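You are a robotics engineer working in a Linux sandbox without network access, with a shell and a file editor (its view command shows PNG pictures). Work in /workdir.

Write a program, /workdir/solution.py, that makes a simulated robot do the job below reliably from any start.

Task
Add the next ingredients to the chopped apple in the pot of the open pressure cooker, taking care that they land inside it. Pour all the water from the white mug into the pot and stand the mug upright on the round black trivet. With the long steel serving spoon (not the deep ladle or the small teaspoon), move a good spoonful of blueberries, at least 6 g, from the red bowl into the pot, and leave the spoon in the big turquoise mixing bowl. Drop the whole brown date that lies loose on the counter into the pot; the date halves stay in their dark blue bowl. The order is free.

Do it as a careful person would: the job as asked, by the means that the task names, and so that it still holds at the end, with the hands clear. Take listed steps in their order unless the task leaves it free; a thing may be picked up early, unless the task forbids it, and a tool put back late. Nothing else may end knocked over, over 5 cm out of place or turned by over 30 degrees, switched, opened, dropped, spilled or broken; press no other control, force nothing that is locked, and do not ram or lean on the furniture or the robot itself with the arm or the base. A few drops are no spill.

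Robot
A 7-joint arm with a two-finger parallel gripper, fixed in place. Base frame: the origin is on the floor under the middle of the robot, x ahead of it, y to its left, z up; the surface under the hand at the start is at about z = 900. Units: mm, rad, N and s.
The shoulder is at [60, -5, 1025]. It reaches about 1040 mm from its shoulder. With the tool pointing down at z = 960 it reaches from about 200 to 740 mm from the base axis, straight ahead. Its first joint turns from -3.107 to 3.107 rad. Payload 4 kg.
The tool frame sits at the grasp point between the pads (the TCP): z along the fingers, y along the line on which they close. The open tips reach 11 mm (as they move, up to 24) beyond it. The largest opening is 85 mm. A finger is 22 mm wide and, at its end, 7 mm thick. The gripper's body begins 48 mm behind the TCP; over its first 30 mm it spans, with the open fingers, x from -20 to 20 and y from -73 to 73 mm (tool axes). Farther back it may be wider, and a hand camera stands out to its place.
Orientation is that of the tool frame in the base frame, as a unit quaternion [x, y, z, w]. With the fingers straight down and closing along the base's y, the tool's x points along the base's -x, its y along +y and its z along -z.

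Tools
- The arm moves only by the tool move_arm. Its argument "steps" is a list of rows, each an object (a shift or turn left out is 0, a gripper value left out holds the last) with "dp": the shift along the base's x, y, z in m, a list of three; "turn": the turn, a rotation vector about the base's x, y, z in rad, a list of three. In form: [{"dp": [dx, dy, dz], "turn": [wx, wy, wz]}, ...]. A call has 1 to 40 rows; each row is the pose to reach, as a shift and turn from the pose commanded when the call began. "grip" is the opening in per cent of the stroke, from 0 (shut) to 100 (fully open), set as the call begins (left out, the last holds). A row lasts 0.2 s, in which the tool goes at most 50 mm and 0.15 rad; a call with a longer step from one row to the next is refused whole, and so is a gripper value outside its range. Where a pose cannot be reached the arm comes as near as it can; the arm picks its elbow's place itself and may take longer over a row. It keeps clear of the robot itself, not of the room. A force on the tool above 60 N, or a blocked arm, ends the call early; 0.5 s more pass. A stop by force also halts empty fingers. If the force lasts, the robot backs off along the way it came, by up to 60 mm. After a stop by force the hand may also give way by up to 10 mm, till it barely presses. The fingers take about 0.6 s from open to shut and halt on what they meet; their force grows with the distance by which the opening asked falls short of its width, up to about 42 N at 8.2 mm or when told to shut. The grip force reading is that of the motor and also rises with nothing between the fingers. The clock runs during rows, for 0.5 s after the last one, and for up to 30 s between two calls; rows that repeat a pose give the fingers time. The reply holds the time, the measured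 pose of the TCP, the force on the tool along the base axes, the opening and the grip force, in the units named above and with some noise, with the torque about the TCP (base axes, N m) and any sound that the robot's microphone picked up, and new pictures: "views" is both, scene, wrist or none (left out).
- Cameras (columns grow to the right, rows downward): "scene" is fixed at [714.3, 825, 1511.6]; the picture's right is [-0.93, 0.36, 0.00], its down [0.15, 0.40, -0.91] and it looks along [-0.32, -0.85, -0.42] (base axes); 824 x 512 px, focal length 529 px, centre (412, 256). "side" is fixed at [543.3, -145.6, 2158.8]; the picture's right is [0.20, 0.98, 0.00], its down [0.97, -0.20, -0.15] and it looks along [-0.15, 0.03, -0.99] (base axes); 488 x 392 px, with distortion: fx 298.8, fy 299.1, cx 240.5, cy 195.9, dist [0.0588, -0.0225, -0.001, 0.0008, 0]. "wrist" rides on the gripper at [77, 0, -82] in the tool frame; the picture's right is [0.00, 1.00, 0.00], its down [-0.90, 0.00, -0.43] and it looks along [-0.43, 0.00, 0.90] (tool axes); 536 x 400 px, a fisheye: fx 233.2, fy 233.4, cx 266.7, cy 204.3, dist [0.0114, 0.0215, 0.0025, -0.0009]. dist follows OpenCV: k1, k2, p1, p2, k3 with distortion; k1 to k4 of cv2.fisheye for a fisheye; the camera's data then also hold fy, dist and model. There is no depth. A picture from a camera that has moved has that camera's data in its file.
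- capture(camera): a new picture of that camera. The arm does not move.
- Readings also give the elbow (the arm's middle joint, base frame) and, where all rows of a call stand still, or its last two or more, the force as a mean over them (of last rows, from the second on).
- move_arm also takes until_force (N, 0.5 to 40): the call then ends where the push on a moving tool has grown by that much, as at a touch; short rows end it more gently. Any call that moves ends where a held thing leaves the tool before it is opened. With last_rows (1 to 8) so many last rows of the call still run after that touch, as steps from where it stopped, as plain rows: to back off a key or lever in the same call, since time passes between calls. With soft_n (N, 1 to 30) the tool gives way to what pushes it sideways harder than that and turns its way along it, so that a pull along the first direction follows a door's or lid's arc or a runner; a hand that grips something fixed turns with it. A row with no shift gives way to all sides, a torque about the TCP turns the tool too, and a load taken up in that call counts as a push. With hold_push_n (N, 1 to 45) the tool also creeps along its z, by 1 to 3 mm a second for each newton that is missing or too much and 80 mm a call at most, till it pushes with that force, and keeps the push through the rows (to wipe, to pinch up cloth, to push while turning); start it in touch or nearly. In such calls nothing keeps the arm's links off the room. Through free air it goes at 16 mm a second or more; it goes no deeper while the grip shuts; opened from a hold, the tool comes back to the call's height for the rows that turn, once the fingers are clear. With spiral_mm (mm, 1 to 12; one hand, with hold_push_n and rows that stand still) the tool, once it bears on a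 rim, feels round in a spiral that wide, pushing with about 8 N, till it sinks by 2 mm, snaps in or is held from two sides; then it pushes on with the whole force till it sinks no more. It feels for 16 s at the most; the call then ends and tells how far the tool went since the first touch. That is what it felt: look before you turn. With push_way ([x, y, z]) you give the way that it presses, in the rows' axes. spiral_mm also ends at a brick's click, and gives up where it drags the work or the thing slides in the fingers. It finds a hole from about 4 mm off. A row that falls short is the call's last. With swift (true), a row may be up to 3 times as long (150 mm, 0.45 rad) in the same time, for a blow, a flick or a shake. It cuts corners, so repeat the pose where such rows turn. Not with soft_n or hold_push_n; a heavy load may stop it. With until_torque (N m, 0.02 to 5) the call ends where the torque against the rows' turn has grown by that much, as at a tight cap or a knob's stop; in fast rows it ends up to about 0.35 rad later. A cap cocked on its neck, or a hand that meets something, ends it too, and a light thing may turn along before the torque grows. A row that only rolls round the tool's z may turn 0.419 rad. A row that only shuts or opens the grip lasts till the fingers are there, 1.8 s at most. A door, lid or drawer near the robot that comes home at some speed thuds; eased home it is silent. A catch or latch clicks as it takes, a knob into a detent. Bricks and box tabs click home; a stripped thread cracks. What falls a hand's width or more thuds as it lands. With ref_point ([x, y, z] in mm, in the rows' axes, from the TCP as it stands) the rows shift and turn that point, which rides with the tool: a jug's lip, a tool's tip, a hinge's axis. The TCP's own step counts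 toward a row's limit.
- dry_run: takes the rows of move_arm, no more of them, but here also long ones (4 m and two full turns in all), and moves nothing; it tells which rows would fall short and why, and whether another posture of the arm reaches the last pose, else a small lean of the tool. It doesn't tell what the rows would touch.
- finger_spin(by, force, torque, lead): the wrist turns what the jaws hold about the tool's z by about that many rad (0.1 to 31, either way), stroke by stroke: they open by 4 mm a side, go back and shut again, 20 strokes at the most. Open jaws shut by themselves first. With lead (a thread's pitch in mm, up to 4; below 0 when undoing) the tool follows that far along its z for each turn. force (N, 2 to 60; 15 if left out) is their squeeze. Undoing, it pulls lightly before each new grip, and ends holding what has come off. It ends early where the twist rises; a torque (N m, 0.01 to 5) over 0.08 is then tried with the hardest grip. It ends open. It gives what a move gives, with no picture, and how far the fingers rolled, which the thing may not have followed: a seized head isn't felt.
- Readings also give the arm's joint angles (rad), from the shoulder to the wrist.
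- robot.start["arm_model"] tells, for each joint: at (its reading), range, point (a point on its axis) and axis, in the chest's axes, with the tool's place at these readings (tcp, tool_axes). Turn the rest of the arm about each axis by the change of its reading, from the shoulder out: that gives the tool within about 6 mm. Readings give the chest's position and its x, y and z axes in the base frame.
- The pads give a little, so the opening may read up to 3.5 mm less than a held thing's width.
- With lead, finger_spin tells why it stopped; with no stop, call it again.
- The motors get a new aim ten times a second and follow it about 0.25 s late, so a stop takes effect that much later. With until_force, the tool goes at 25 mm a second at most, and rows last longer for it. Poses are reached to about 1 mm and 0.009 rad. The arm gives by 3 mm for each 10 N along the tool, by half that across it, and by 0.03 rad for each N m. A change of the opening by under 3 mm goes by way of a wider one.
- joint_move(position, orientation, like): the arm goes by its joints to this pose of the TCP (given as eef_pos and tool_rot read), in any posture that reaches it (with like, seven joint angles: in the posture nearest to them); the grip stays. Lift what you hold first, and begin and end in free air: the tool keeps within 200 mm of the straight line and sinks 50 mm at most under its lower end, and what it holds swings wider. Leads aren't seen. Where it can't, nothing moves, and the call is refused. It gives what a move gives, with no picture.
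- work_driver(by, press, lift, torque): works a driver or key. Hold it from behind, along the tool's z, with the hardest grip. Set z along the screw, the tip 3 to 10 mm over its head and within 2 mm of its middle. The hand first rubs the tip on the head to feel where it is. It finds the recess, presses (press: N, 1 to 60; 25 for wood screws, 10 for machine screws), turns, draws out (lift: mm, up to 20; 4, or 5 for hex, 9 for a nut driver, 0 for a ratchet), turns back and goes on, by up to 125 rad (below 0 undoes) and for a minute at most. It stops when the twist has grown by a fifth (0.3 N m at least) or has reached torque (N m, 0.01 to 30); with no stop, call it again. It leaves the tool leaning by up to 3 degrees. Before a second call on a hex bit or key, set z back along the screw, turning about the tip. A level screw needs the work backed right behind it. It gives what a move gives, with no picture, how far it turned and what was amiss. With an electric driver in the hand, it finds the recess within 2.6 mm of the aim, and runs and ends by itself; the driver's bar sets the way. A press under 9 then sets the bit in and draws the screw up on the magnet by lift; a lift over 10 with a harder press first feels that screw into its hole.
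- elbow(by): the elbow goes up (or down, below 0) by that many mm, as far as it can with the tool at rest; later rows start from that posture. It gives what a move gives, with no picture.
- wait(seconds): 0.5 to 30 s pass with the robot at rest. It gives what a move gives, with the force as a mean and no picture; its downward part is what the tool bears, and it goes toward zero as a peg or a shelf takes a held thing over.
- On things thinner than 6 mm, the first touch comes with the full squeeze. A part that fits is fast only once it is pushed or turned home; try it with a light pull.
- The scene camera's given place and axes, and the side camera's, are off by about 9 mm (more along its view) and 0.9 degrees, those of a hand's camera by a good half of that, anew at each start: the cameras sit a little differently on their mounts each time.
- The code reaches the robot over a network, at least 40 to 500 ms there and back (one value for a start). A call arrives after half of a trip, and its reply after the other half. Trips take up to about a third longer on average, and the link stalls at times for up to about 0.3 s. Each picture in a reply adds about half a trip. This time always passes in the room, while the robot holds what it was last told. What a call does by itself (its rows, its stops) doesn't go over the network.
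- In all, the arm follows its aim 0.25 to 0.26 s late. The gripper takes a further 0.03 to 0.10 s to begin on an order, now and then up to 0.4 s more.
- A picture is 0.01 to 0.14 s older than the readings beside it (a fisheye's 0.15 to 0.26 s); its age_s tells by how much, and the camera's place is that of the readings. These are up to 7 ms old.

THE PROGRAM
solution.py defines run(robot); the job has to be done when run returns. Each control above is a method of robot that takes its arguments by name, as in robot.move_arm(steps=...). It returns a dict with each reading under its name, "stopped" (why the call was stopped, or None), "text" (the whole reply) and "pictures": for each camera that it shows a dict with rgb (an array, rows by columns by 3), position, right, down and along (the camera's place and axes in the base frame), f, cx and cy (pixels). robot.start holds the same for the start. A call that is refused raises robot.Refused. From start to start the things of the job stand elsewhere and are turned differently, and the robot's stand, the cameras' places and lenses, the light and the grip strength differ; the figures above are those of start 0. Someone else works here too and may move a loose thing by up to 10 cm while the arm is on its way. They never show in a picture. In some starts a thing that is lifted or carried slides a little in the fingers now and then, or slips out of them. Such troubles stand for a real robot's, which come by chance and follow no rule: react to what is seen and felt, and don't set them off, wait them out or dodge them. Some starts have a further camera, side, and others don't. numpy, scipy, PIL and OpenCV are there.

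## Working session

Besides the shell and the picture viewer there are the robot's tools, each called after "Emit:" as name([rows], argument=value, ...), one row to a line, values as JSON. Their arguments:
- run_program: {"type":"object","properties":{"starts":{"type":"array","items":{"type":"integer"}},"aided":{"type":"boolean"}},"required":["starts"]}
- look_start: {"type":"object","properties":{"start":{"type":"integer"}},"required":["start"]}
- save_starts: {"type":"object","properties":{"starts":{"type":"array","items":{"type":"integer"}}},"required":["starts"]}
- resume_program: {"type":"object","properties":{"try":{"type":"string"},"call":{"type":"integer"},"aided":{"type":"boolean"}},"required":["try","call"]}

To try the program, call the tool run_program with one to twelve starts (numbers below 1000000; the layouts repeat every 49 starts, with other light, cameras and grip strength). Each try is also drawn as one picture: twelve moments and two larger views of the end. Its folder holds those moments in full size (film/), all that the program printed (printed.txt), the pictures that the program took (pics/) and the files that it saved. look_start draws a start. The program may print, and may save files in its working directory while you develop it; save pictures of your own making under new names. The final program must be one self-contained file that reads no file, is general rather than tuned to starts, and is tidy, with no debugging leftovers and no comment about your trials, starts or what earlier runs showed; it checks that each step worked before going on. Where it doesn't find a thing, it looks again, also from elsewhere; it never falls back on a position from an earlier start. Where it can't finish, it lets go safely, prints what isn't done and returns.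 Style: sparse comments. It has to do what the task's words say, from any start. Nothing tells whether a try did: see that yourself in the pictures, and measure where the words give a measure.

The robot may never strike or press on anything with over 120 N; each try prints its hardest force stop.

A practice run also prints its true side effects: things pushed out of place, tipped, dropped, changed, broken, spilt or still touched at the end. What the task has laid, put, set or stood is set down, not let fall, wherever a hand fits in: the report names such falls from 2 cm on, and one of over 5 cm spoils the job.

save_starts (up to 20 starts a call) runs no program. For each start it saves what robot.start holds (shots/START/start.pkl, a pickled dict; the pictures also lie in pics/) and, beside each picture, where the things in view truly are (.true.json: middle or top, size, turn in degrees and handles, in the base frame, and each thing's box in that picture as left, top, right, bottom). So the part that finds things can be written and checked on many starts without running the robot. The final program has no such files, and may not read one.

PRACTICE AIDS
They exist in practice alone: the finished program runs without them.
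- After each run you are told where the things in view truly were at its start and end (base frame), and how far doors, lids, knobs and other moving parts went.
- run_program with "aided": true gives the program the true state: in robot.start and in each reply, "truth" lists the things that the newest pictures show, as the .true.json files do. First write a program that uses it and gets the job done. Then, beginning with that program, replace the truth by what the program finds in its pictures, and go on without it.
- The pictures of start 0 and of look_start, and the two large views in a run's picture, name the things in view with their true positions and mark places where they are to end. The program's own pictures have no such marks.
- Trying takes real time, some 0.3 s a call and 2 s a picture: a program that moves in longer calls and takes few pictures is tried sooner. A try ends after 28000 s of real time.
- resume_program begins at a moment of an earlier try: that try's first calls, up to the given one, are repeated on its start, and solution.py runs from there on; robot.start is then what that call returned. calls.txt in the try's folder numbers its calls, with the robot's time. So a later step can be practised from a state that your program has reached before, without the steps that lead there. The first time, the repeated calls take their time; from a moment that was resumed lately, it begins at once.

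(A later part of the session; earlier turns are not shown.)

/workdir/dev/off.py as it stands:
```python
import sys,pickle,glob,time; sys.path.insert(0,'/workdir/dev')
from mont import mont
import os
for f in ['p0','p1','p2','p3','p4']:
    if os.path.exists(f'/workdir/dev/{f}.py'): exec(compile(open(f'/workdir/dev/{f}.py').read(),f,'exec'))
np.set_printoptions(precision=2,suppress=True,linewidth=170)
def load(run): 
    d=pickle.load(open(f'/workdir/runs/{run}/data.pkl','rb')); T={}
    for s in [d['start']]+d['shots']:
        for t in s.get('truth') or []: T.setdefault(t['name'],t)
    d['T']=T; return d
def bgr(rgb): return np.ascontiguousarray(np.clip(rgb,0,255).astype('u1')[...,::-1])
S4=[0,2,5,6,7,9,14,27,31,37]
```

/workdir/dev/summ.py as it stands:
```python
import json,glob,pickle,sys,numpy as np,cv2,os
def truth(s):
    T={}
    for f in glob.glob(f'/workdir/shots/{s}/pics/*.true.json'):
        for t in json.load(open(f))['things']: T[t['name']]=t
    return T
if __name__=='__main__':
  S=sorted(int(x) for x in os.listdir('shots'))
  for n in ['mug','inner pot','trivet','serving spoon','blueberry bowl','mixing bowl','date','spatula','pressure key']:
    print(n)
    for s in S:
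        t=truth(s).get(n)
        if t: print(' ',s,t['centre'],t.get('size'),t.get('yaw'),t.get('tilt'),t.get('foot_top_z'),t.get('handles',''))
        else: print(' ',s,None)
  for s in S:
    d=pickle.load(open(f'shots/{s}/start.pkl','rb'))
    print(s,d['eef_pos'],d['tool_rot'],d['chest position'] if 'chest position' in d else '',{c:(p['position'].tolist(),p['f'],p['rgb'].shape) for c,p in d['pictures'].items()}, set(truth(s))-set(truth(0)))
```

```bash
cd /workdir; sed -n '/^WEIGHT/,$p' runs/017_start2/log.txt | sed -E 's/, /,/g; s/ M\[[^]]*\]//; s/ F\[[^]]*\]//; s/ w[0-9.]+ f[0-9.]+//' | cut -c1-190 | head -42; python3 - <<'E'
import pickle,glob,numpy as np
for f in sorted(glob.glob('/workdir/runs/01[478]*/data.pkl')):
    d=pickle.load(open(f,'rb'))
    print(f.split('/')[-2],[(i+1,t,np.round(r['joint angles'],1).tolist()) for i,(n,t,k,r) in enumerate(d['log']) if n=='joint_move' and 'like' not in k])
print(np.round(d['start']['arm_model']['range'],2).tolist())
E
sed -n 1,9p runs/017_start5/log.txt | sed -E 's/, /,/g; s/ M\[[^]]*\]//; s/ F\[[^]]*\]//; s/ w[0-9.]+ f[0-9.]+//' | cut -c1-150;  grep -B2 -A3 REFUSED runs/017_start5/log.txt | sed -E 's/, /,/g; s/ M\[[^]]*\]//; s/ F\[[^]]*\]//; s/ w[0-9.]+ f[0-9.]+//' | cut -c1-150
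```

```text
WEIGHT 4.57 2.87
  #147 elbo t337 p[675.4,-73.0,1214.7] h-11 l55 b0 q[-0.8,0.2,-0.9,1.6,-2.4,-0.6,2.5] out of reach,approached as far as the arm can: row 1
REFUSED joint_move it found no way there; nothing moved
  dry every row is in reach
  #149 move t340 p[596.6,-63.8,1214.1] h-11 l55 b0 q[-1.0,-0.1,-0.9,1.8,-3.1,-0.4,3.0] 
REFUSED joint_move it found no way there; nothing moved
  dry every row is in reach
  #151 move t346 p[550.7,-107.5,1194.4] h-4 l55 b0 q[1.1,-0.4,1.0,1.9,-2.3,-0.6,2.6] 
REFUSED joint_move it found no way there; nothing moved
  dry every row is in reach
  #153 move t348 p[500.0,-141.7,1176.8] h4 l55 b0 q[1.1,-0.8,1.0,2.0,-2.2,-0.7,2.8] 
REFUSED joint_move it found no way there; nothing moved
  dry every row is in reach
  #155 move t351 p[449.3,-168.7,1158.0] h11 l55 b0 q[1.2,-1.1,0.8,2.0,-2.2,-0.9,2.9] 
REFUSED joint_move it found no way there; nothing moved
  dry every row is in reach
  #157 move t353 p[347.7,-198.9,1120.1] h26 l55 b-0 q[1.3,-1.5,0.4,2.0,-2.2,-1.6,3.1] 
REFUSED joint_move it found no way there; nothing moved
  dry every row is in reach
  #159 move t356 p[248.9,-193.0,1080.6] h40 l55 b-0 q[1.5,-1.8,0.1,1.9,-2.4,-2.0,3.1] 
  #160 move t357 p[249.0,-193.5,1079.5] h40 l55 b-0 q[1.5,-1.8,0.1,1.9,-2.4,-2.0,3.1] 
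SEEN near trivet trivet [440.5 -26.3 900. ] yaw 0 score 0.94 err [0.5 3.7] dyaw 90
HELD near trivet mug score 0.85 slide 2.2  | [-1. -1.  0.] dtilt -0 | [-0. -0.  1.] dtilt -1
  #162 move t362 p[436.0,-29.4,1030.4] h41 l55 b-0 q[1.9,-1.7,0.4,2.3,-1.8,-1.6,2.7] the upper arm leant on something,up to 22 N
HELD stand mug score 0.84 slide 2.0  | [-1. -1. -1.] dtilt -0 | [-0. -0. -0.] dtilt -1
  #164 move t365 p[437.2,-27.6,1023.2] h41 l55 b-2 q[2.0,-1.7,0.4,2.3,-1.8,-1.6,2.7] the upper arm leant on something,up to 68 N | hardest press of base,trunk or arm so far: 67 N | stops so 
  #165 wait t367 p[437.3,-27.8,1023.7] h41 l55 b-2 q[1.9,-1.7,0.4,2.3,-1.8,-1.6,2.7] hardest press of base,trunk or arm so far: 67 N | stops so far: 1
  #167 move t368 p[437.2,-27.9,1023.8] h41 l55 b-2 q[1.9,-1.7,0.4,2.3,-1.8,-1.6,2.7] hardest press of base,trunk or arm so far: 67 N | stops so far: 1
  #168 move t372 p[391.7,-66.7,1134.9] h41 l55 b-2 q[1.8,-1.5,0.3,2.1,-2.1,-1.7,2.8] hardest press of base,trunk or arm so far: 67 N | stops so far: 1
SEEN stand trivet [440.2 -29.5 900. ] yaw 0 score 0.59 err [0.2 0.5] dyaw 90
SEEN stand mug [429.7 -34.3 918. ] yaw 50 score 0.47 err [2.2 1. ] dyaw 1
014_start12 []
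014_start3 []
014_start6 []
014_start8 []
017_start1 []
017_start10 []
017_start11 []
017_start13 []
017_start2 []
017_start5 []
018_start10 []
018_start13 []
018_start2 []
[[-3.05, 3.05], [-2.2, 2.2], [-3.05, 3.05], [0.03, 2.53], [-3.05, 3.05], [-2.04, 2.04], [-3.05, 3.05]]
  #1 join t8 p[260.1,346.6,1249.5] h60 l20 b-0 q[1.2,-0.0,0.2,1.3,0.0,1.5,0.0] 
  #2 wait t9 p[260.0,346.5,1249.6] h60 l20 b0 q[1.2,-0.0,0.2,1.3,0.0,1.5,0.0] 
  #4 join t12 p[422.7,168.9,1249.8] h25 l20 b0 q[0.9,-0.0,0.4,1.3,0.0,1.5,-0.0] 
  #5 wait t14 p[422.7,169.1,1249.8] h25 l20 b0 q[0.9,-0.0,0.4,1.3,0.0,1.5,-0.0] 
  #7 join t18 p[453.7,-69.6,1250.3] h-10 l20 b0 q[0.2,-0.0,0.4,1.3,0.0,1.5,-0.0] 
  #8 wait t19 p[453.9,-69.4,1250.2] h-10 l20 b0 q[0.2,-0.0,0.4,1.3,0.0,1.5,-0.0] 
  #10 join t22 p[342.7,-282.8,1250.3] h-45 l20 b0 q[-0.5,-0.0,0.3,1.3,0.0,1.5,0.0] 
  #11 wait t24 p[343.0,-282.6,1250.1] h-45 l20 b0 q[-0.5,-0.0,0.3,1.3,0.0,1.5,0.0] 
  #13 join t27 p[129.1,-393.6,1250.0] h-80 l20 b0 q[-1.2,-0.0,0.2,1.3,0.0,1.5,0.0] 
  #13 join t27 p[129.1,-393.6,1250.0] h-80 l20 b0 q[-1.2,-0.0,0.2,1.3,0.0,1.5,0.0] 
  #14 wait t28 p[129.6,-393.4,1250.1] h-80 l20 b0 q[-1.2,-0.0,0.2,1.3,0.0,1.5,-0.0] 
REFUSED joint_move it found no way there; nothing moved
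  dry every row is in reach
  #17 move t32 p[342.6,-284.7,1249.5] h-45 l50 b-0 q[-0.4,-0.4,0.2,1.8,0.3,0.8,-0.3] 
  #18 wait t33 p[342.4,-285.0,1249.7] h-45 l50 b-0 q[-0.4,-0.4,0.2,1.8,0.3,0.8,-0.3] 
--
  #162 join t339 p[538.0,-48.0,1185.0] h-18 l54 b0 q[0.1,-0.2,-0.0,2.0,0.7,0.5,-0.9] 
  #163 join t343 p[502.6,-80.4,1170.4] h-9 l54 b0 q[-0.2,-0.3,0.0,2.1,-0.1,0.4,0.1] 
REFUSED joint_move it found no way there; nothing moved
  dry every row is in reach
  #165 move t345 p[467.2,-107.5,1155.5] h1 l55 b0 q[0.2,-0.4,0.6,2.2,-0.4,0.4,0.7] 
REFUSED joint_move it found no way there; nothing moved
  dry every row is in reach
  #167 move t347 p[427.8,-130.1,1141.3] h10 l55 b0 q[0.5,-0.5,0.9,2.2,-0.4,0.6,1.0] 
  #168 join t353 p[350.1,-159.2,1111.2] h29 l55 b-0 q[-1.2,0.0,0.1,2.0,-0.9,1.5,2.1] 
```

```bash
cd /workdir; cat dev/c9.py; grep -l "leant\|hardest press" runs/*/log.txt
```

```text
exec(open('/workdir/dev/off.py').read())
from summ import truth
class Rb: pass
NAMES={'mug':'mug','spoon':'serving spoon','date':'date','trivet':'trivet','mixing bowl':'mixing bowl','red bowl':'blueberry bowl','pot':'inner pot'}
def room(s):
    rb=Rb(); rb.start=pickle.load(open(f'shots/{s}/start.pkl','rb')); A=Arm(rb); T=truth(s); R=Room(A)
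    for n,tn in NAMES.items():
        t=T[tn]; R.places[n]=Place(at(t['centre'],900)-(19*flat(rad(t['yaw'])) if n=='mug' else 0),rad(t['yaw']),1)
    return R
def d(R,plan,i=-1):
    if not plan: return '     NONE      '
    p,Q=plan.poses[i]; h,l,b=np.degrees(angles(Q))
    return 'c%4.1f h%4d l%3d'%(plan.cost,np.degrees(wrap(rad(h)-R.arm.azimuth(p))),l)
if __name__=='__main__':
  for s in range(39):
    R=room(s); t0=time.time(); o=f'{s:2d}'
    def L(n,pl): return Load(n,compose(inverse(frame(R.places[n])),pl.poses[-1]))
    a=R.take_date(); o+=' D '+d(R,a)
    if a: o+='|'+d(R,R.drop_date(L('date',a)))
    del R.places['date']
    a=R.take_spoon(); o+=' S '+d(R,a)
    if a: l=L('spoon',a); o+='|'+d(R,R.scoop(l))[:11]+'|'+d(R,R.tip_spoon(l),2)[:11]+'|'+d(R,R.lay_spoon(l))[:11]
    del R.places['spoon']
    a=R.take_mug(); o+=' M '+d(R,a)
    if a: l=L('mug',a); o+=' a%4d|'%np.degrees(angles(l.grip[1])[0])+d(R,R.pour(l),1)[:11]+'|'+d(R,R.stand_mug(l))[:11]
    print(o,'%.0fs'%(time.time()-t0))
runs/017_start2/log.txt
```

```bash
cd /workdir; wc -l dev/p*.py; cat dev/mk.sh; cat dev/p0.py dev/p1.py
```

```text
  122 dev/p0.py
  114 dev/p1.py
  142 dev/p2.py
  203 dev/p3.py
  246 dev/p4.py
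  373 dev/p5.py
 1200 total
cd /workdir; cat dev/p0.py dev/p1.py dev/p2.py dev/p3.py dev/p4.py dev/dbg.py dev/p5.py > solution.py; python3 -c "import ast;ast.parse(open('solution.py').read())"
from collections import namedtuple
from contextlib import suppress
from functools import lru_cache
from itertools import product

import cv2
import numpy as np
from scipy import ndimage
from scipy.optimize import least_squares, minimize
from scipy.spatial.transform import Rotation

COUNTER = 900.0
UP = np.array([0.0, 0.0, 1.0])
DOWN = np.diag([1.0, -1.0, -1.0])
rad = np.radians


# ---------------------------------------------------------------- geometry

def flat(angle):
    angle = np.asarray(angle, float)
    return np.stack([np.cos(angle), np.sin(angle), 0 * angle], -1)


def wrap(angle):
    return (angle + np.pi) % (2 * np.pi) - np.pi


def at(place, z):
    return np.array([place[0], place[1], z], float)


def gap(a, b):
    return float(np.hypot(a[0] - b[0], a[1] - b[1]))


def bearing(a, b):
    return float(np.arctan2(b[1] - a[1], b[0] - a[0]))


def turn(vector):
    return Rotation.from_rotvec(vector).as_matrix()


def turn_of(matrix):
    return Rotation.from_matrix(matrix).as_rotvec()


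def rx(a):
    return turn([a, 0, 0])


def ry(a):
    return turn([0, a, 0])


def rz(a):
    return turn([0, 0, a])


def compose(a, b):
    return a[0] + a[1] @ b[0], a[1] @ b[1]


def inverse(pose):
    return -pose[1].T @ pose[0], pose[1].T


def shifted(pose, by):
    return pose[0] + by, pose[1]


def apart(a, b):
    return np.linalg.norm(a[0] - b[0]) + 100 * np.linalg.norm(turn_of(a[1] @ b[1].T))


def pinned(point, to, R):
    """The pose with these axes that has a point of its own at a place."""
    return to - R @ point, R


def tool(heading, lean, bank=0.0):
    """Tool axes with the camera ahead and the fingers leaning from straight down toward the heading."""
    return rz(heading) @ rx(bank) @ ry(-lean) @ DOWN


def angles(R):
    heading, bank, pitch = Rotation.from_matrix(R @ DOWN).as_euler('ZXY')
    return heading, -pitch, bank


# ---------------------------------------------------------------- the hand

CAMERA_AT = np.array([77.0, 0.0, -82.0])
CAMERA_AXES = np.array([[0, -0.903, -0.43], [1, 0, 0], [0, -0.43, 0.903]])


def fingertip(width):
    """How far the fingertips reach beyond the TCP."""
    return np.sqrt(57 ** 2 - (min(width, 85) / 2 - 5) ** 2) - 32.5


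def hand_boxes(width):
    """Pads, linkages, palm and what lies behind them, as (x0, x1, y0, y1, z0, z1) in the tool frame."""
    w, tip = width / 2, fingertip(width)
    return [(-11, 11, w, w + 8, tip - 38, tip), (-11, 11, -w - 8, -w, tip - 38, tip),
            (-19, 19, w, w + 31, -100, tip - 37), (-19, 19, -w - 31, -w, -100, tip - 37),
            (-20, 20, -64, 64, -100, -57), (-42, 42, -42, 42, -310, -100),
            (-58, -35, -20, 20, -123, -87), (60, 102, -22, 22, -116, -76), (38, 80, -46, 46, -168, -138)]


def box_points(box, step):
    axes = [np.linspace(a, b, int((b - a) / step) + 2) for a, b in np.reshape(box, (3, 2))]
    points = np.stack(np.meshgrid(*axes, indexing='ij'), -1)
    shell = np.ones(points.shape[:3], bool)
    shell[1:-1, 1:-1, 1:-1] = False
    return points[shell]


@lru_cache
def hand_points(width):
    return np.vstack([box_points(box, 16) for box in hand_boxes(width) + [(-20, 20, -40, 40, -57, -48)]])


# ---------------------------------------------------------------- arm

class Arm:
    def __init__(self, robot):
        self.robot = robot
        model, chest = robot.start['arm_model'], np.array(robot.start['chest position'])
        points = np.array(model['point']) + chest
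        self.shoulder = at(points[0], points[1][2])
        self.links = np.linalg.norm(np.diff([points[1], points[3], points[5], model['tcp'] + chest], axis=0), axis=1)
        self.limits = np.array(model['range'])
        self.note(robot.start)

    def note(self, reply):
        self.reply = reply
        self.p = np.array(reply['eef_pos'], float)
        self.R = Rotation.from_quat(reply['tool_rot']).as_matrix()
        self.width = reply['width']
        return reply

    @property
    def pose(self):
        return self.p, self.R

    def azimuth(self, p):
        return bearing(self.shoulder, p)

    def posture(self, p, R):
        """Elbow-up joint angles for a pose, and their least margin to a limit."""
        upper, fore, hand = self.links
        reach = p - hand * R[:, 2] - self.shoulder
        d = np.linalg.norm(reach)
        if not abs(upper - fore) + 1 < d < upper + fore - 8:
            return None, -1.0
        q4 = np.arccos((d * d - upper ** 2 - fore ** 2) / (2 * upper * fore))
        q1 = self.azimuth(p) + wrap(np.arctan2(reach[1], reach[0]) - self.azimuth(p))
        q2 = np.arccos(reach[2] / d) - np.arctan2(fore * np.sin(q4), upper + fore * np.cos(q4))
        wrist = (rz(q1) @ ry(q2 + q4)).T @ R @ rz(np.pi)
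        q5, q6, q7 = Rotation.from_matrix(wrist).as_euler('ZYZ')
        q = np.array([q1, q2, 0, q4, -q5, q6, -q7])
        return q, float(np.minimum(q - self.limits[:, 0], self.limits[:, 1] - q).min())

    def jump(self, p, R):
        """Go by the joints, which also puts the elbow back up; failing that by rows, or into any posture."""
        goal = {'position': list(map(float, p)), 'orientation': Rotation.from_matrix(R).as_quat().tolist()}
        with suppress(self.robot.Refused):
            return not self.note(self.robot.joint_move(like=self.posture(p, R)[0].tolist(), **goal))['stopped']
        way = self.arc(self.pose, (p, R))
        return self.move(way) if self.reaches(way) else not self.note(self.robot.joint_move(**goal))['stopped']

    def hops(self, poses):
        """Those of the poses that are needed for moves by the joints to stay near the way."""
        kept = poses[:1]
        for pose, after in zip(poses, poses[1:]):
            if max(abs(self.posture(*after)[0] - self.posture(*kept[-1])[0]) / [1.0, 0.5, 1, 0.5, 0.6, 0.5, 1.2]) > 1:
                kept.append(pose)
        return kept[1:] + poses[-1:]

    def raise_elbow(self):
        q = self.posture(*self.pose)[0]
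        if q is not None and self.reply['elbow'][2] < self.shoulder[2] + self.links[0] * np.cos(q[1]) - 20:
            self.note(self.robot.elbow(by=300))

    def arc(self, start, end):
        """Poses on a way round the robot's base that does not wind the wrist through its stop."""
        def polar(p, R):
            heading, lean, bank = angles(R)
            a = self.azimuth(p)
            return np.array([a, gap(self.shoulder, p), p[2], wrap(heading - a), lean, bank])
        a, b = polar(*start), polar(*end)
        n = int(max(abs(b - a) / [0.1, 50, 50, 0.25, 0.25, 0.25])) + 1
        return [(at(self.shoulder + r * flat(az), z), tool(az + heading, lean, bank))
                for az, r, z, heading, lean, bank in np.linspace(a, b, n + 1)[1:]]

    def rows(self, poses, origin):
        return [{'dp': ((p - origin[0]) / 1000).tolist(), 'turn': turn_of(R @ origin[1].T).tolist()} for p, R in poses]

    def reaches(self, poses):
        poses = poses[::-(len(poses) // 40 + 1)][::-1]
        return 'fall short' not in self.robot.dry_run(steps=self.rows(poses, self.pose))['text']

    def move(self, poses, speed=220.0, spin=0.68, ramp=0.4, hold=0, **options):
        """Run through the poses at no more than speed (mm/s) and spin (rad/s); true if nothing stopped the arm."""
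        poses = [(self.p, self.R)] + [(np.asarray(p, float), R) for p, R in poses]
        turns = [turn_of(b[1] @ a[1].T) for a, b in zip(poses, poses[1:])]
        spans = [max(np.linalg.norm(b[0] - a[0]) / speed, np.linalg.norm(w) / spin, 1e-4)
                 for a, b, w in zip(poses, poses[1:], turns)]
        clock = np.r_[0, np.cumsum(spans)]
        n = int(np.ceil((clock[-1] + ramp) / 0.2))
        pace = np.minimum(1, np.minimum(np.arange(n) + 0.5, n - 0.5 - np.arange(n)) * 0.2 / max(ramp, 1e-6))
        way = []
        for t in np.cumsum(pace) / pace.sum() * clock[-1]:
            i = min(np.searchsorted(clock, t, 'right') - 1, len(spans) - 1)
            f = (t - clock[i]) / spans[i]
            way.append((poses[i][0] + f * (poses[i + 1][0] - poses[i][0]), turn(f * turns[i]) @ poses[i][1]))
        way += way[-1:] * hold
        origin = poses[0]
        for i in range(0, len(way), 40):
            reply = self.note(self.robot.move_arm(steps=self.rows(way[i:i + 40], origin), **options))
            if reply['stopped'] or 'out of reach' in reply['text']:
                return False
            origin = way[i:i + 40][-1]
        return True

    def wait(self, seconds):
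        return self.note(self.robot.wait(seconds=seconds))

    def weigh(self):
        return -self.wait(2.0)['mean force'][2]

    def grip(self, width):
        self.note(self.robot.move_arm(steps=[{'dp': [0, 0, 0]}], grip=float(np.clip(width / 85 * 100, 0, 100))))
        return self.width
```

```bash
cd /workdir; cat dev/p4.py
```

```text
# ---------------------------------------------------------------- planning

DATE_OPENING, SPOON_OPENING, LAY_PITCH, CARRY_PITCH = 52, 34, 33, -7
# The way of the spoon's tip through the berries: ahead of the bowl's middle, above the counter, and the spoon's pitch.
SCOOP = [(45, 110, 0), (40, 70, 8), (20, 45, 30), (-25, 35, 58), (-28, 12, 58), (5, 11, 44), (40, 12, 31), (54, 15, 26),
         (62, 24, 21), (68, 35, 15), (73, 48, 9), (62, 68, 0), (50, 95, -5), (45, 135, CARRY_PITCH)]
# Each thing as upright tubes in its own frame: x, y, inner radius, outer radius, height.
TUBES = {
    'mug': [(0, 0, 0, 40, 95), (50, 0, 0, 9, 88), (68, 0, 0, 9, 88)],
    'date': [(-9, 0, 0, 13, 19), (9, 0, 0, 13, 19)],
    'spoon': [(s, 0, 0, spoon_half_width(s) + 3, spoon_height(s) + 2) for s in range(-126, 120, 18)],
    'trivet': [(0, 0, 0, 90, TRIVET_HEIGHT)],
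    'red bowl': [(0, 0, 76, 88, 55), (0, 0, 0, 80, 26)],
    'mixing bowl': [(0, 0, 94, 106, 86), (0, 0, 80, 106, 40)],
    'pot': [(0, 0, 88, 137, POT_HEIGHT + 2), (0, 0, 0, 155, 190), (-130, 0, 0, 40, 220)]
    + [(163, y, 0, 35, 335 + np.sqrt(121 ** 2 - (1.2 * y) ** 2)) for y in range(-100, 101, 25)],
}
BODIES = {
    'date': np.vstack([oval(21, 12, z, 10)[0] for z in (0, 19)]),
    'spoon': np.vstack([spoon_outline()[0][::2], oval(26, 17, 4, 12)[0] + [90, 0, 0], [[92, 0, 0]]]),
    'mug': np.vstack([oval(39, 39, z, 16)[0] for z in (0, 32, 64, 95)] + [box_points((48, 77, -7, 7, 12, 87), 20)]),
}
# What shows of a held thing: its outlines, the contrast of a clear edge, the least score,
# how far under the TCP the pads hold it, and how far it may slide (along, up, aside, turn).
Rims = namedtuple('Rims', 'outlines contrast least depth slides')
RIMS = {'spoon': Rims([spoon_outline(30, 0.4)], 0.7, 0.45, 15, (8, 3, 2, 90)),
        'mug': Rims([oval(r, r, z, 36) for r, z in ((39.3, 95), (36.3, 95), (35, 6))], 0.25, 0.6, 0, (9, 21, 2, 25))}
# A held thing, with the tool's pose in the thing's frame, now and as it was taken.
Load = namedtuple('Load', 'name grip first', defaults=[None])
Plan = namedtuple('Plan', 'cost poses load', defaults=[None])


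def frame(place):
    return place.p, rz(place.yaw)


def load_points(load):
    """A held thing's surface in the tool frame."""
    return (BODIES[load.name] - load.grip[0]) @ load.grip[1]


def carried(width, load):
    return np.vstack([hand_points(width)] + ([load_points(load)] if load else []))


def refit(view, load, pose):
    """The load as a picture shows it, for it may have slid or turned between the pads; None if the picture is unclear."""
    rims, (p, R) = RIMS[load.name], load.first
    pivot = p - rims.depth * UP
    points, normals = (np.vstack(part) for part in zip(*rims.outlines))
    points, normals, axle = (points - pivot) @ R, normals @ R, (pivot - p) @ R
    ways = np.array([np.cross(R[:, 1], UP), UP, R[:, 1]]) @ R
    image = np.log(cv2.GaussianBlur(view.rgb, (0, 0), 0.7) + 15) / rims.contrast

    def scores(slides, blur):
        turns = (pose[1] @ turn(np.outer(slides[:, 3] / 100, [0, 1, 0]))).transpose(0, 2, 1)
        moved = pose[0] + pose[1] @ axle + (points + (slides[:, :3] @ ways)[:, None]) @ turns
        return contrast(view, image, moved, normals @ turns, blur) - 0.05 * ((slides / rims.slides) ** 2).sum(1)
    along, up = rims.slides[:2]
    coarse = np.array(list(product(np.arange(-along, along + 1), np.arange(-up, up + 1, 3), [0], np.arange(-64, 33, 2))))
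    start = coarse[scores(coarse, 2.5).argmax()]
    x, score = climb(lambda x, blur: scores((start + x)[None], blur)[0], [2.0] * 4, (2.5, 1.5))
    x += start
    tilt = ry(x[3] / 100)
    grip = inverse((axle + tilt @ (x[:3] @ ways - pivot @ R), tilt @ R.T))
    refit.score = score  # DEV
    return load._replace(grip=grip) if score > rims.least else None


def low_grip(x, height, width, heading, lean):
    """A grip on something flat, with the pads just off the counter."""
    z = 2.5 + fingertip(width) * np.cos(lean) + 11 * np.sin(lean)
    return at([x, 0] - (z - height) * np.tan(lean) * flat(heading)[:2], z), tool(heading, lean)


class Room:
    """Where things stand, and which ways of doing a step keep the hand clear of them."""

    def __init__(self, arm):
        self.arm, self.places, self.clutter, self.tried = arm, {}, [], []

    def tubes(self, skip):
        tubes = self.clutter + [(*self.arm.shoulder[:2], 0, 60, 250)]
        for name, place in self.places.items():
            if name not in skip:
                for x, y, inner, outer, top in TUBES[name]:
                    x, y, top = place.p + rz(place.yaw) @ [x, y, top - COUNTER]
                    tubes.append((x, y, inner, outer, top))
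        return np.array(tubes)

    def clearance(self, points, tubes, enough):
        points = points[points[:, 2].argsort()] - [0, 0, COUNTER]
        outside = np.maximum(points[:, :2].min(0) - tubes[:, :2], tubes[:, :2] - points[:, :2].max(0)).max(1)
        for x, y, inner, outer, top in tubes[(outside < tubes[:, 3] + enough) & (tubes[:, 4] + enough > points[0, 2])]:
            low = points[:np.searchsorted(points[:, 2], top + enough)]
            r = np.hypot(low[:, 0] - x, low[:, 1] - y)
            side = np.maximum(np.maximum(inner - r, r - outer), 0)
            enough = np.hypot(side, np.maximum(low[:, 2] - top, 0)).min(initial=enough)
        return enough

    def choose(self, plans, width, skip=(), enough=15.0, then=None):
        """The plan that does best on its own cost, clearance, joint travel and not having been tried; None if none is safe."""
        tubes = self.tubes(skip)
        best = Plan(np.inf, None)
        for plan in sorted(plans, key=lambda plan: plan.cost):
            if plan.cost >= best.cost:
                break
            margin = min(self.arm.posture(*pose)[1] for pose in plan.poses)
            cost = plan.cost + 60 * max(0.2 - margin, 0) + 5 * sum(apart(plan.poses[0], pose) < 60 for pose in self.tried)
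            if margin < 0.03 or cost >= best.cost:
                continue
            body = carried(width, plan.load)
            room = self.clearance(np.vstack([p + body @ R.T for p, R in plan.poses]), tubes, enough)
            cost += 30 * (1 - room / enough)
            if room > 3 and cost < best.cost:
                cost += then(plan) if then else 0
                best = plan._replace(cost=cost) if cost < best.cost else best
        return best if best.poses else None

    def headings(self, name, step=15):
        """Headings at a thing, with a small cost for turning away from the radial one."""
        radial = self.arm.azimuth(self.places[name].p)
        return [(radial + rad(a), abs(a) / 30) for a in range(-165, 166, step)]

    def route(self, end, load):
        """A way to a pose: up, in toward the base if need be, round, out and down."""
        def moved(pose, z, radius=np.inf):
            r = min(gap(self.arm.shoulder, pose[0]), radius)
            return at(self.arm.shoulder + r * flat(self.arm.azimuth(pose[0])), z), pose[1]
        plans, start, width = [], self.arm.pose, round(self.arm.width)
        for (i, height), (j, radius) in product(enumerate((110, 180, 260, 340)), enumerate((np.inf, 540, 450, 380))):
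            a, b = (max(p[2], COUNTER + height - (carried(width, load) @ R[2]).min()) for p, R in (start, end))
            stops = [moved(start, a), moved(start, a, radius), moved(end, b, radius), moved(end, b)]
            poses = stops[:1] + [pose for pair in zip(stops, stops[1:]) for pose in self.arm.arc(*pair)]
            plans.append(Plan(0.5 * i + 0.4 * j, poses, load))
        plan = self.choose(plans, width, enough=35)
        return plan and plan.poses + [end]

    def viewpoint(self, name, load):
        """A pose that shows a thing, clear of the fingers and of what they hold."""
        shape, plans = SHAPES[name], []
        target = self.places[name].p + shape.z * UP
        bulky = load and load.name in RIMS
        leans = [angles(load.grip[1])[1]] if bulky else rad([15, 35, 55])
        sights = [(-0.1, -0.55, 0.83), (-0.1, 0.55, 0.83)] if bulky else [(-0.3, 0, 0.95)]
        for (heading, cost), lean, sight, more in product(self.headings(name, 30), leans, sights, (0, 60, 120)):
            R = tool(heading, lean)
            p = target - R @ (CAMERA_AT + np.multiply(sight, 200 + 0.6 * shape.size + more + (110 if bulky else 0)))
            plans.append(Plan(cost + 3 * lean + more / 30, [(p, R)], load))
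        return self.choose(plans, round(self.arm.width), enough=40)

    # Each plan below starts at a pose from which the camera sees its thing, and which is free from above.

    def take_date(self):
        plans = []
        for side, skew, lean in product((0, 180), (0, -15, 15, -30, 30), (0, 15, 30)):
            grip = low_grip(0, 10, 23, rad(side + skew), rad(lean))
            pose = compose(frame(self.places['date']), grip)
            turned = abs(wrap(angles(pose[1])[0] - self.arm.azimuth(pose[0])))
            plans.append(Plan(abs(skew) / 4 + lean / 8 + turned, [shifted(pose, z * UP) for z in (70, 35, 0)]))
        return self.choose(plans, DATE_OPENING, ['date'])

    def drop_date(self, load):
        plans = []
        for (heading, cost), lean, z in product(self.headings('pot'), (35, 45, 55, 65), (235, 250, 270)):
            pose = pinned(np.array([0, 0, 15.0]), self.places['pot'].p + z * UP, tool(heading, rad(lean)))
            before = shifted(pose, 110 * UP - 110 * flat(heading))
            plans.append(Plan(cost + z / 8 + lean / 20, [before, shifted(pose, 40 * UP - 30 * flat(heading)), pose], load))
        return self.choose(plans, DATE_OPENING)

    def take_spoon(self):
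        plans = []
        for lean, skew in product((35, 30, 25, 20), (0, -8, 8)):
            pose = compose(frame(self.places['spoon']), low_grip(5, 17, 9, rad(skew), rad(lean)))
            plans.append(Plan((35 - lean) / 2 + abs(skew), [shifted(pose, z * UP) for z in (80, 40, 0)]))
        return self.choose(plans, SPOON_OPENING, ['spoon'])

    def spoon_poses(self, load, name, heading, steps, point=(SPOON_TIP, 0, 19.5)):
        """Tool poses for steps of the spoon's tip: how far ahead of a thing's middle, how high, pitch and roll."""
        return [compose(pinned(np.array(point), self.places[name].p + x * flat(heading) + z * UP,
                               rz(heading) @ ry(rad(pitch)) @ rx(rad(roll))), load.grip) for x, z, pitch, roll in steps]

    def scoop(self, load):
        steps = [(x, z, pitch, 0) for x, z, pitch in SCOOP]
        plans = [Plan(cost, self.spoon_poses(load, 'red bowl', heading, steps), load) for heading, cost in self.headings('red bowl')]
        return self.choose(plans, 10, ['red bowl'])

    def tip_spoon(self, load):
        plans = []
        for (heading, cost), side, (x, nose) in product(self.headings('pot'), (-1, 1), ((0, 0), (-15, 0), (-25, -8))):
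            for z in (245, 260, 275):
                steps = [(x - 130, 285, CARRY_PITCH, 0), (x - 60, 280, CARRY_PITCH, 0), (x, 265, nose, 0)]
                steps += [(x, z, nose + 30 * (roll / 90) ** 2, side * roll) for roll in range(18, 91, 18)]
                plans.append(Plan(cost + (z - 245 - x) / 5, self.spoon_poses(load, 'pot', heading, steps, (90, 0, 15)), load))
        return self.choose(plans, 10)

    def lay_spoon(self, load):
        plans = []
        steps = [(30, 150, 15, 0), (45, 70, LAY_PITCH, 0), (50, 32, LAY_PITCH, 0), (50, 6, LAY_PITCH, 0)]
        for heading, cost in self.headings('mixing bowl'):
            end = self.places['mixing bowl'].p - 190 * flat(heading)
            crowding = max(200 - gap(end, self.places['trivet'].p), 0) / 10
            plans.append(Plan(cost + crowding, self.spoon_poses(load, 'mixing bowl', heading, steps), load))
        return self.choose(plans, SPOON_OPENING, ['mixing bowl'])

    def take_mug(self):
        """The pads go on the mug's body, with its handle beyond them or under the palm."""
        mug, plans = frame(self.places['mug']), []
        grips = [(a, lean, 71, abs(a) / 15 + abs(lean - 55) / 5) for a in range(-54, 55, 9) for lean in (45, 55, 65)]
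        grips += [(180 + a, 50, 78, 8 + abs(a) / 10) for a in range(-20, 21, 10)]
        for a, lean, z, cost in grips:
            pose = compose(mug, (at(-2 * flat(rad(a)), z), tool(rad(a), rad(lean))))
            back = -flat(angles(pose[1])[0])
            turned = abs(wrap(angles(pose[1])[0] - self.arm.azimuth(pose[0])))
            plans.append(Plan(cost + 2 * turned, [shifted(pose, d * back + z * UP) for d, z in ((60, 50), (42, 6), (0, 0))]))

        def rest(plan):
            load = Load('mug', compose(inverse(mug), plan.poses[-1]))
            pour, stand = self.pour(load), self.stand_mug(load)
            return 0.3 * (pour.cost + stand.cost) if pour and stand else np.inf
        return self.choose(plans, 85, ['mug'], then=rest)

    def pour(self, load):
        """The lip stays over the pot's middle, and is a part of the rim away from both the fingers and the handle."""
        plans, ahead, tilts = [], angles(load.grip[1])[0], rad(np.arange(0, 137, 17))
        lifts = np.maximum(MUG_HEIGHT * np.cos(tilts) - 27, 0) + np.maximum(-110 * np.cos(tilts) - 27, 0)
        for (heading, cost), side, short, z in product(self.headings('pot')[6:-6], (-60, -72, 60, 72), (0, 20), (270, 290, 310)):
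            lip, way = ahead + rad(side), heading + rad(side)
            if abs(wrap(lip)) > rad(55):
                spot = self.places['pot'].p - 10 * flat(way) - short * flat(heading)
                poses = [compose(pinned(at(MUG_RADIUS * flat(lip), MUG_HEIGHT), spot + (z + lift) * UP,
                                        rz(way) @ ry(tilt) @ rz(-lip)), load.grip) for tilt, lift in zip(tilts, lifts)]
                cost += (z - 270 + short + abs(side) - 60) / 4
                poses.insert(0, shifted(poses[0], -150 * flat(heading)))
                plans += [Plan(cost, poses, load), Plan(cost + 25, poses[:-1], load)]
        return self.choose(plans, 78, ['mug'])

    def stand_mug(self, load):
        plans, ahead = [], angles(load.grip[1])[0]
        for heading, cost in self.headings('trivet'):
            pose = compose((self.places['trivet'].p + TRIVET_HEIGHT * UP, rz(heading - ahead)), load.grip)
            steps = ((250, 90), (60, 60), (0, 40), (0, 12), (0, 0))
            plans.append(Plan(cost, [shifted(pose, z * UP - d * flat(heading)) for d, z in steps], load))
        return self.choose(plans, 85, ['mug', 'trivet'], enough=25)
```

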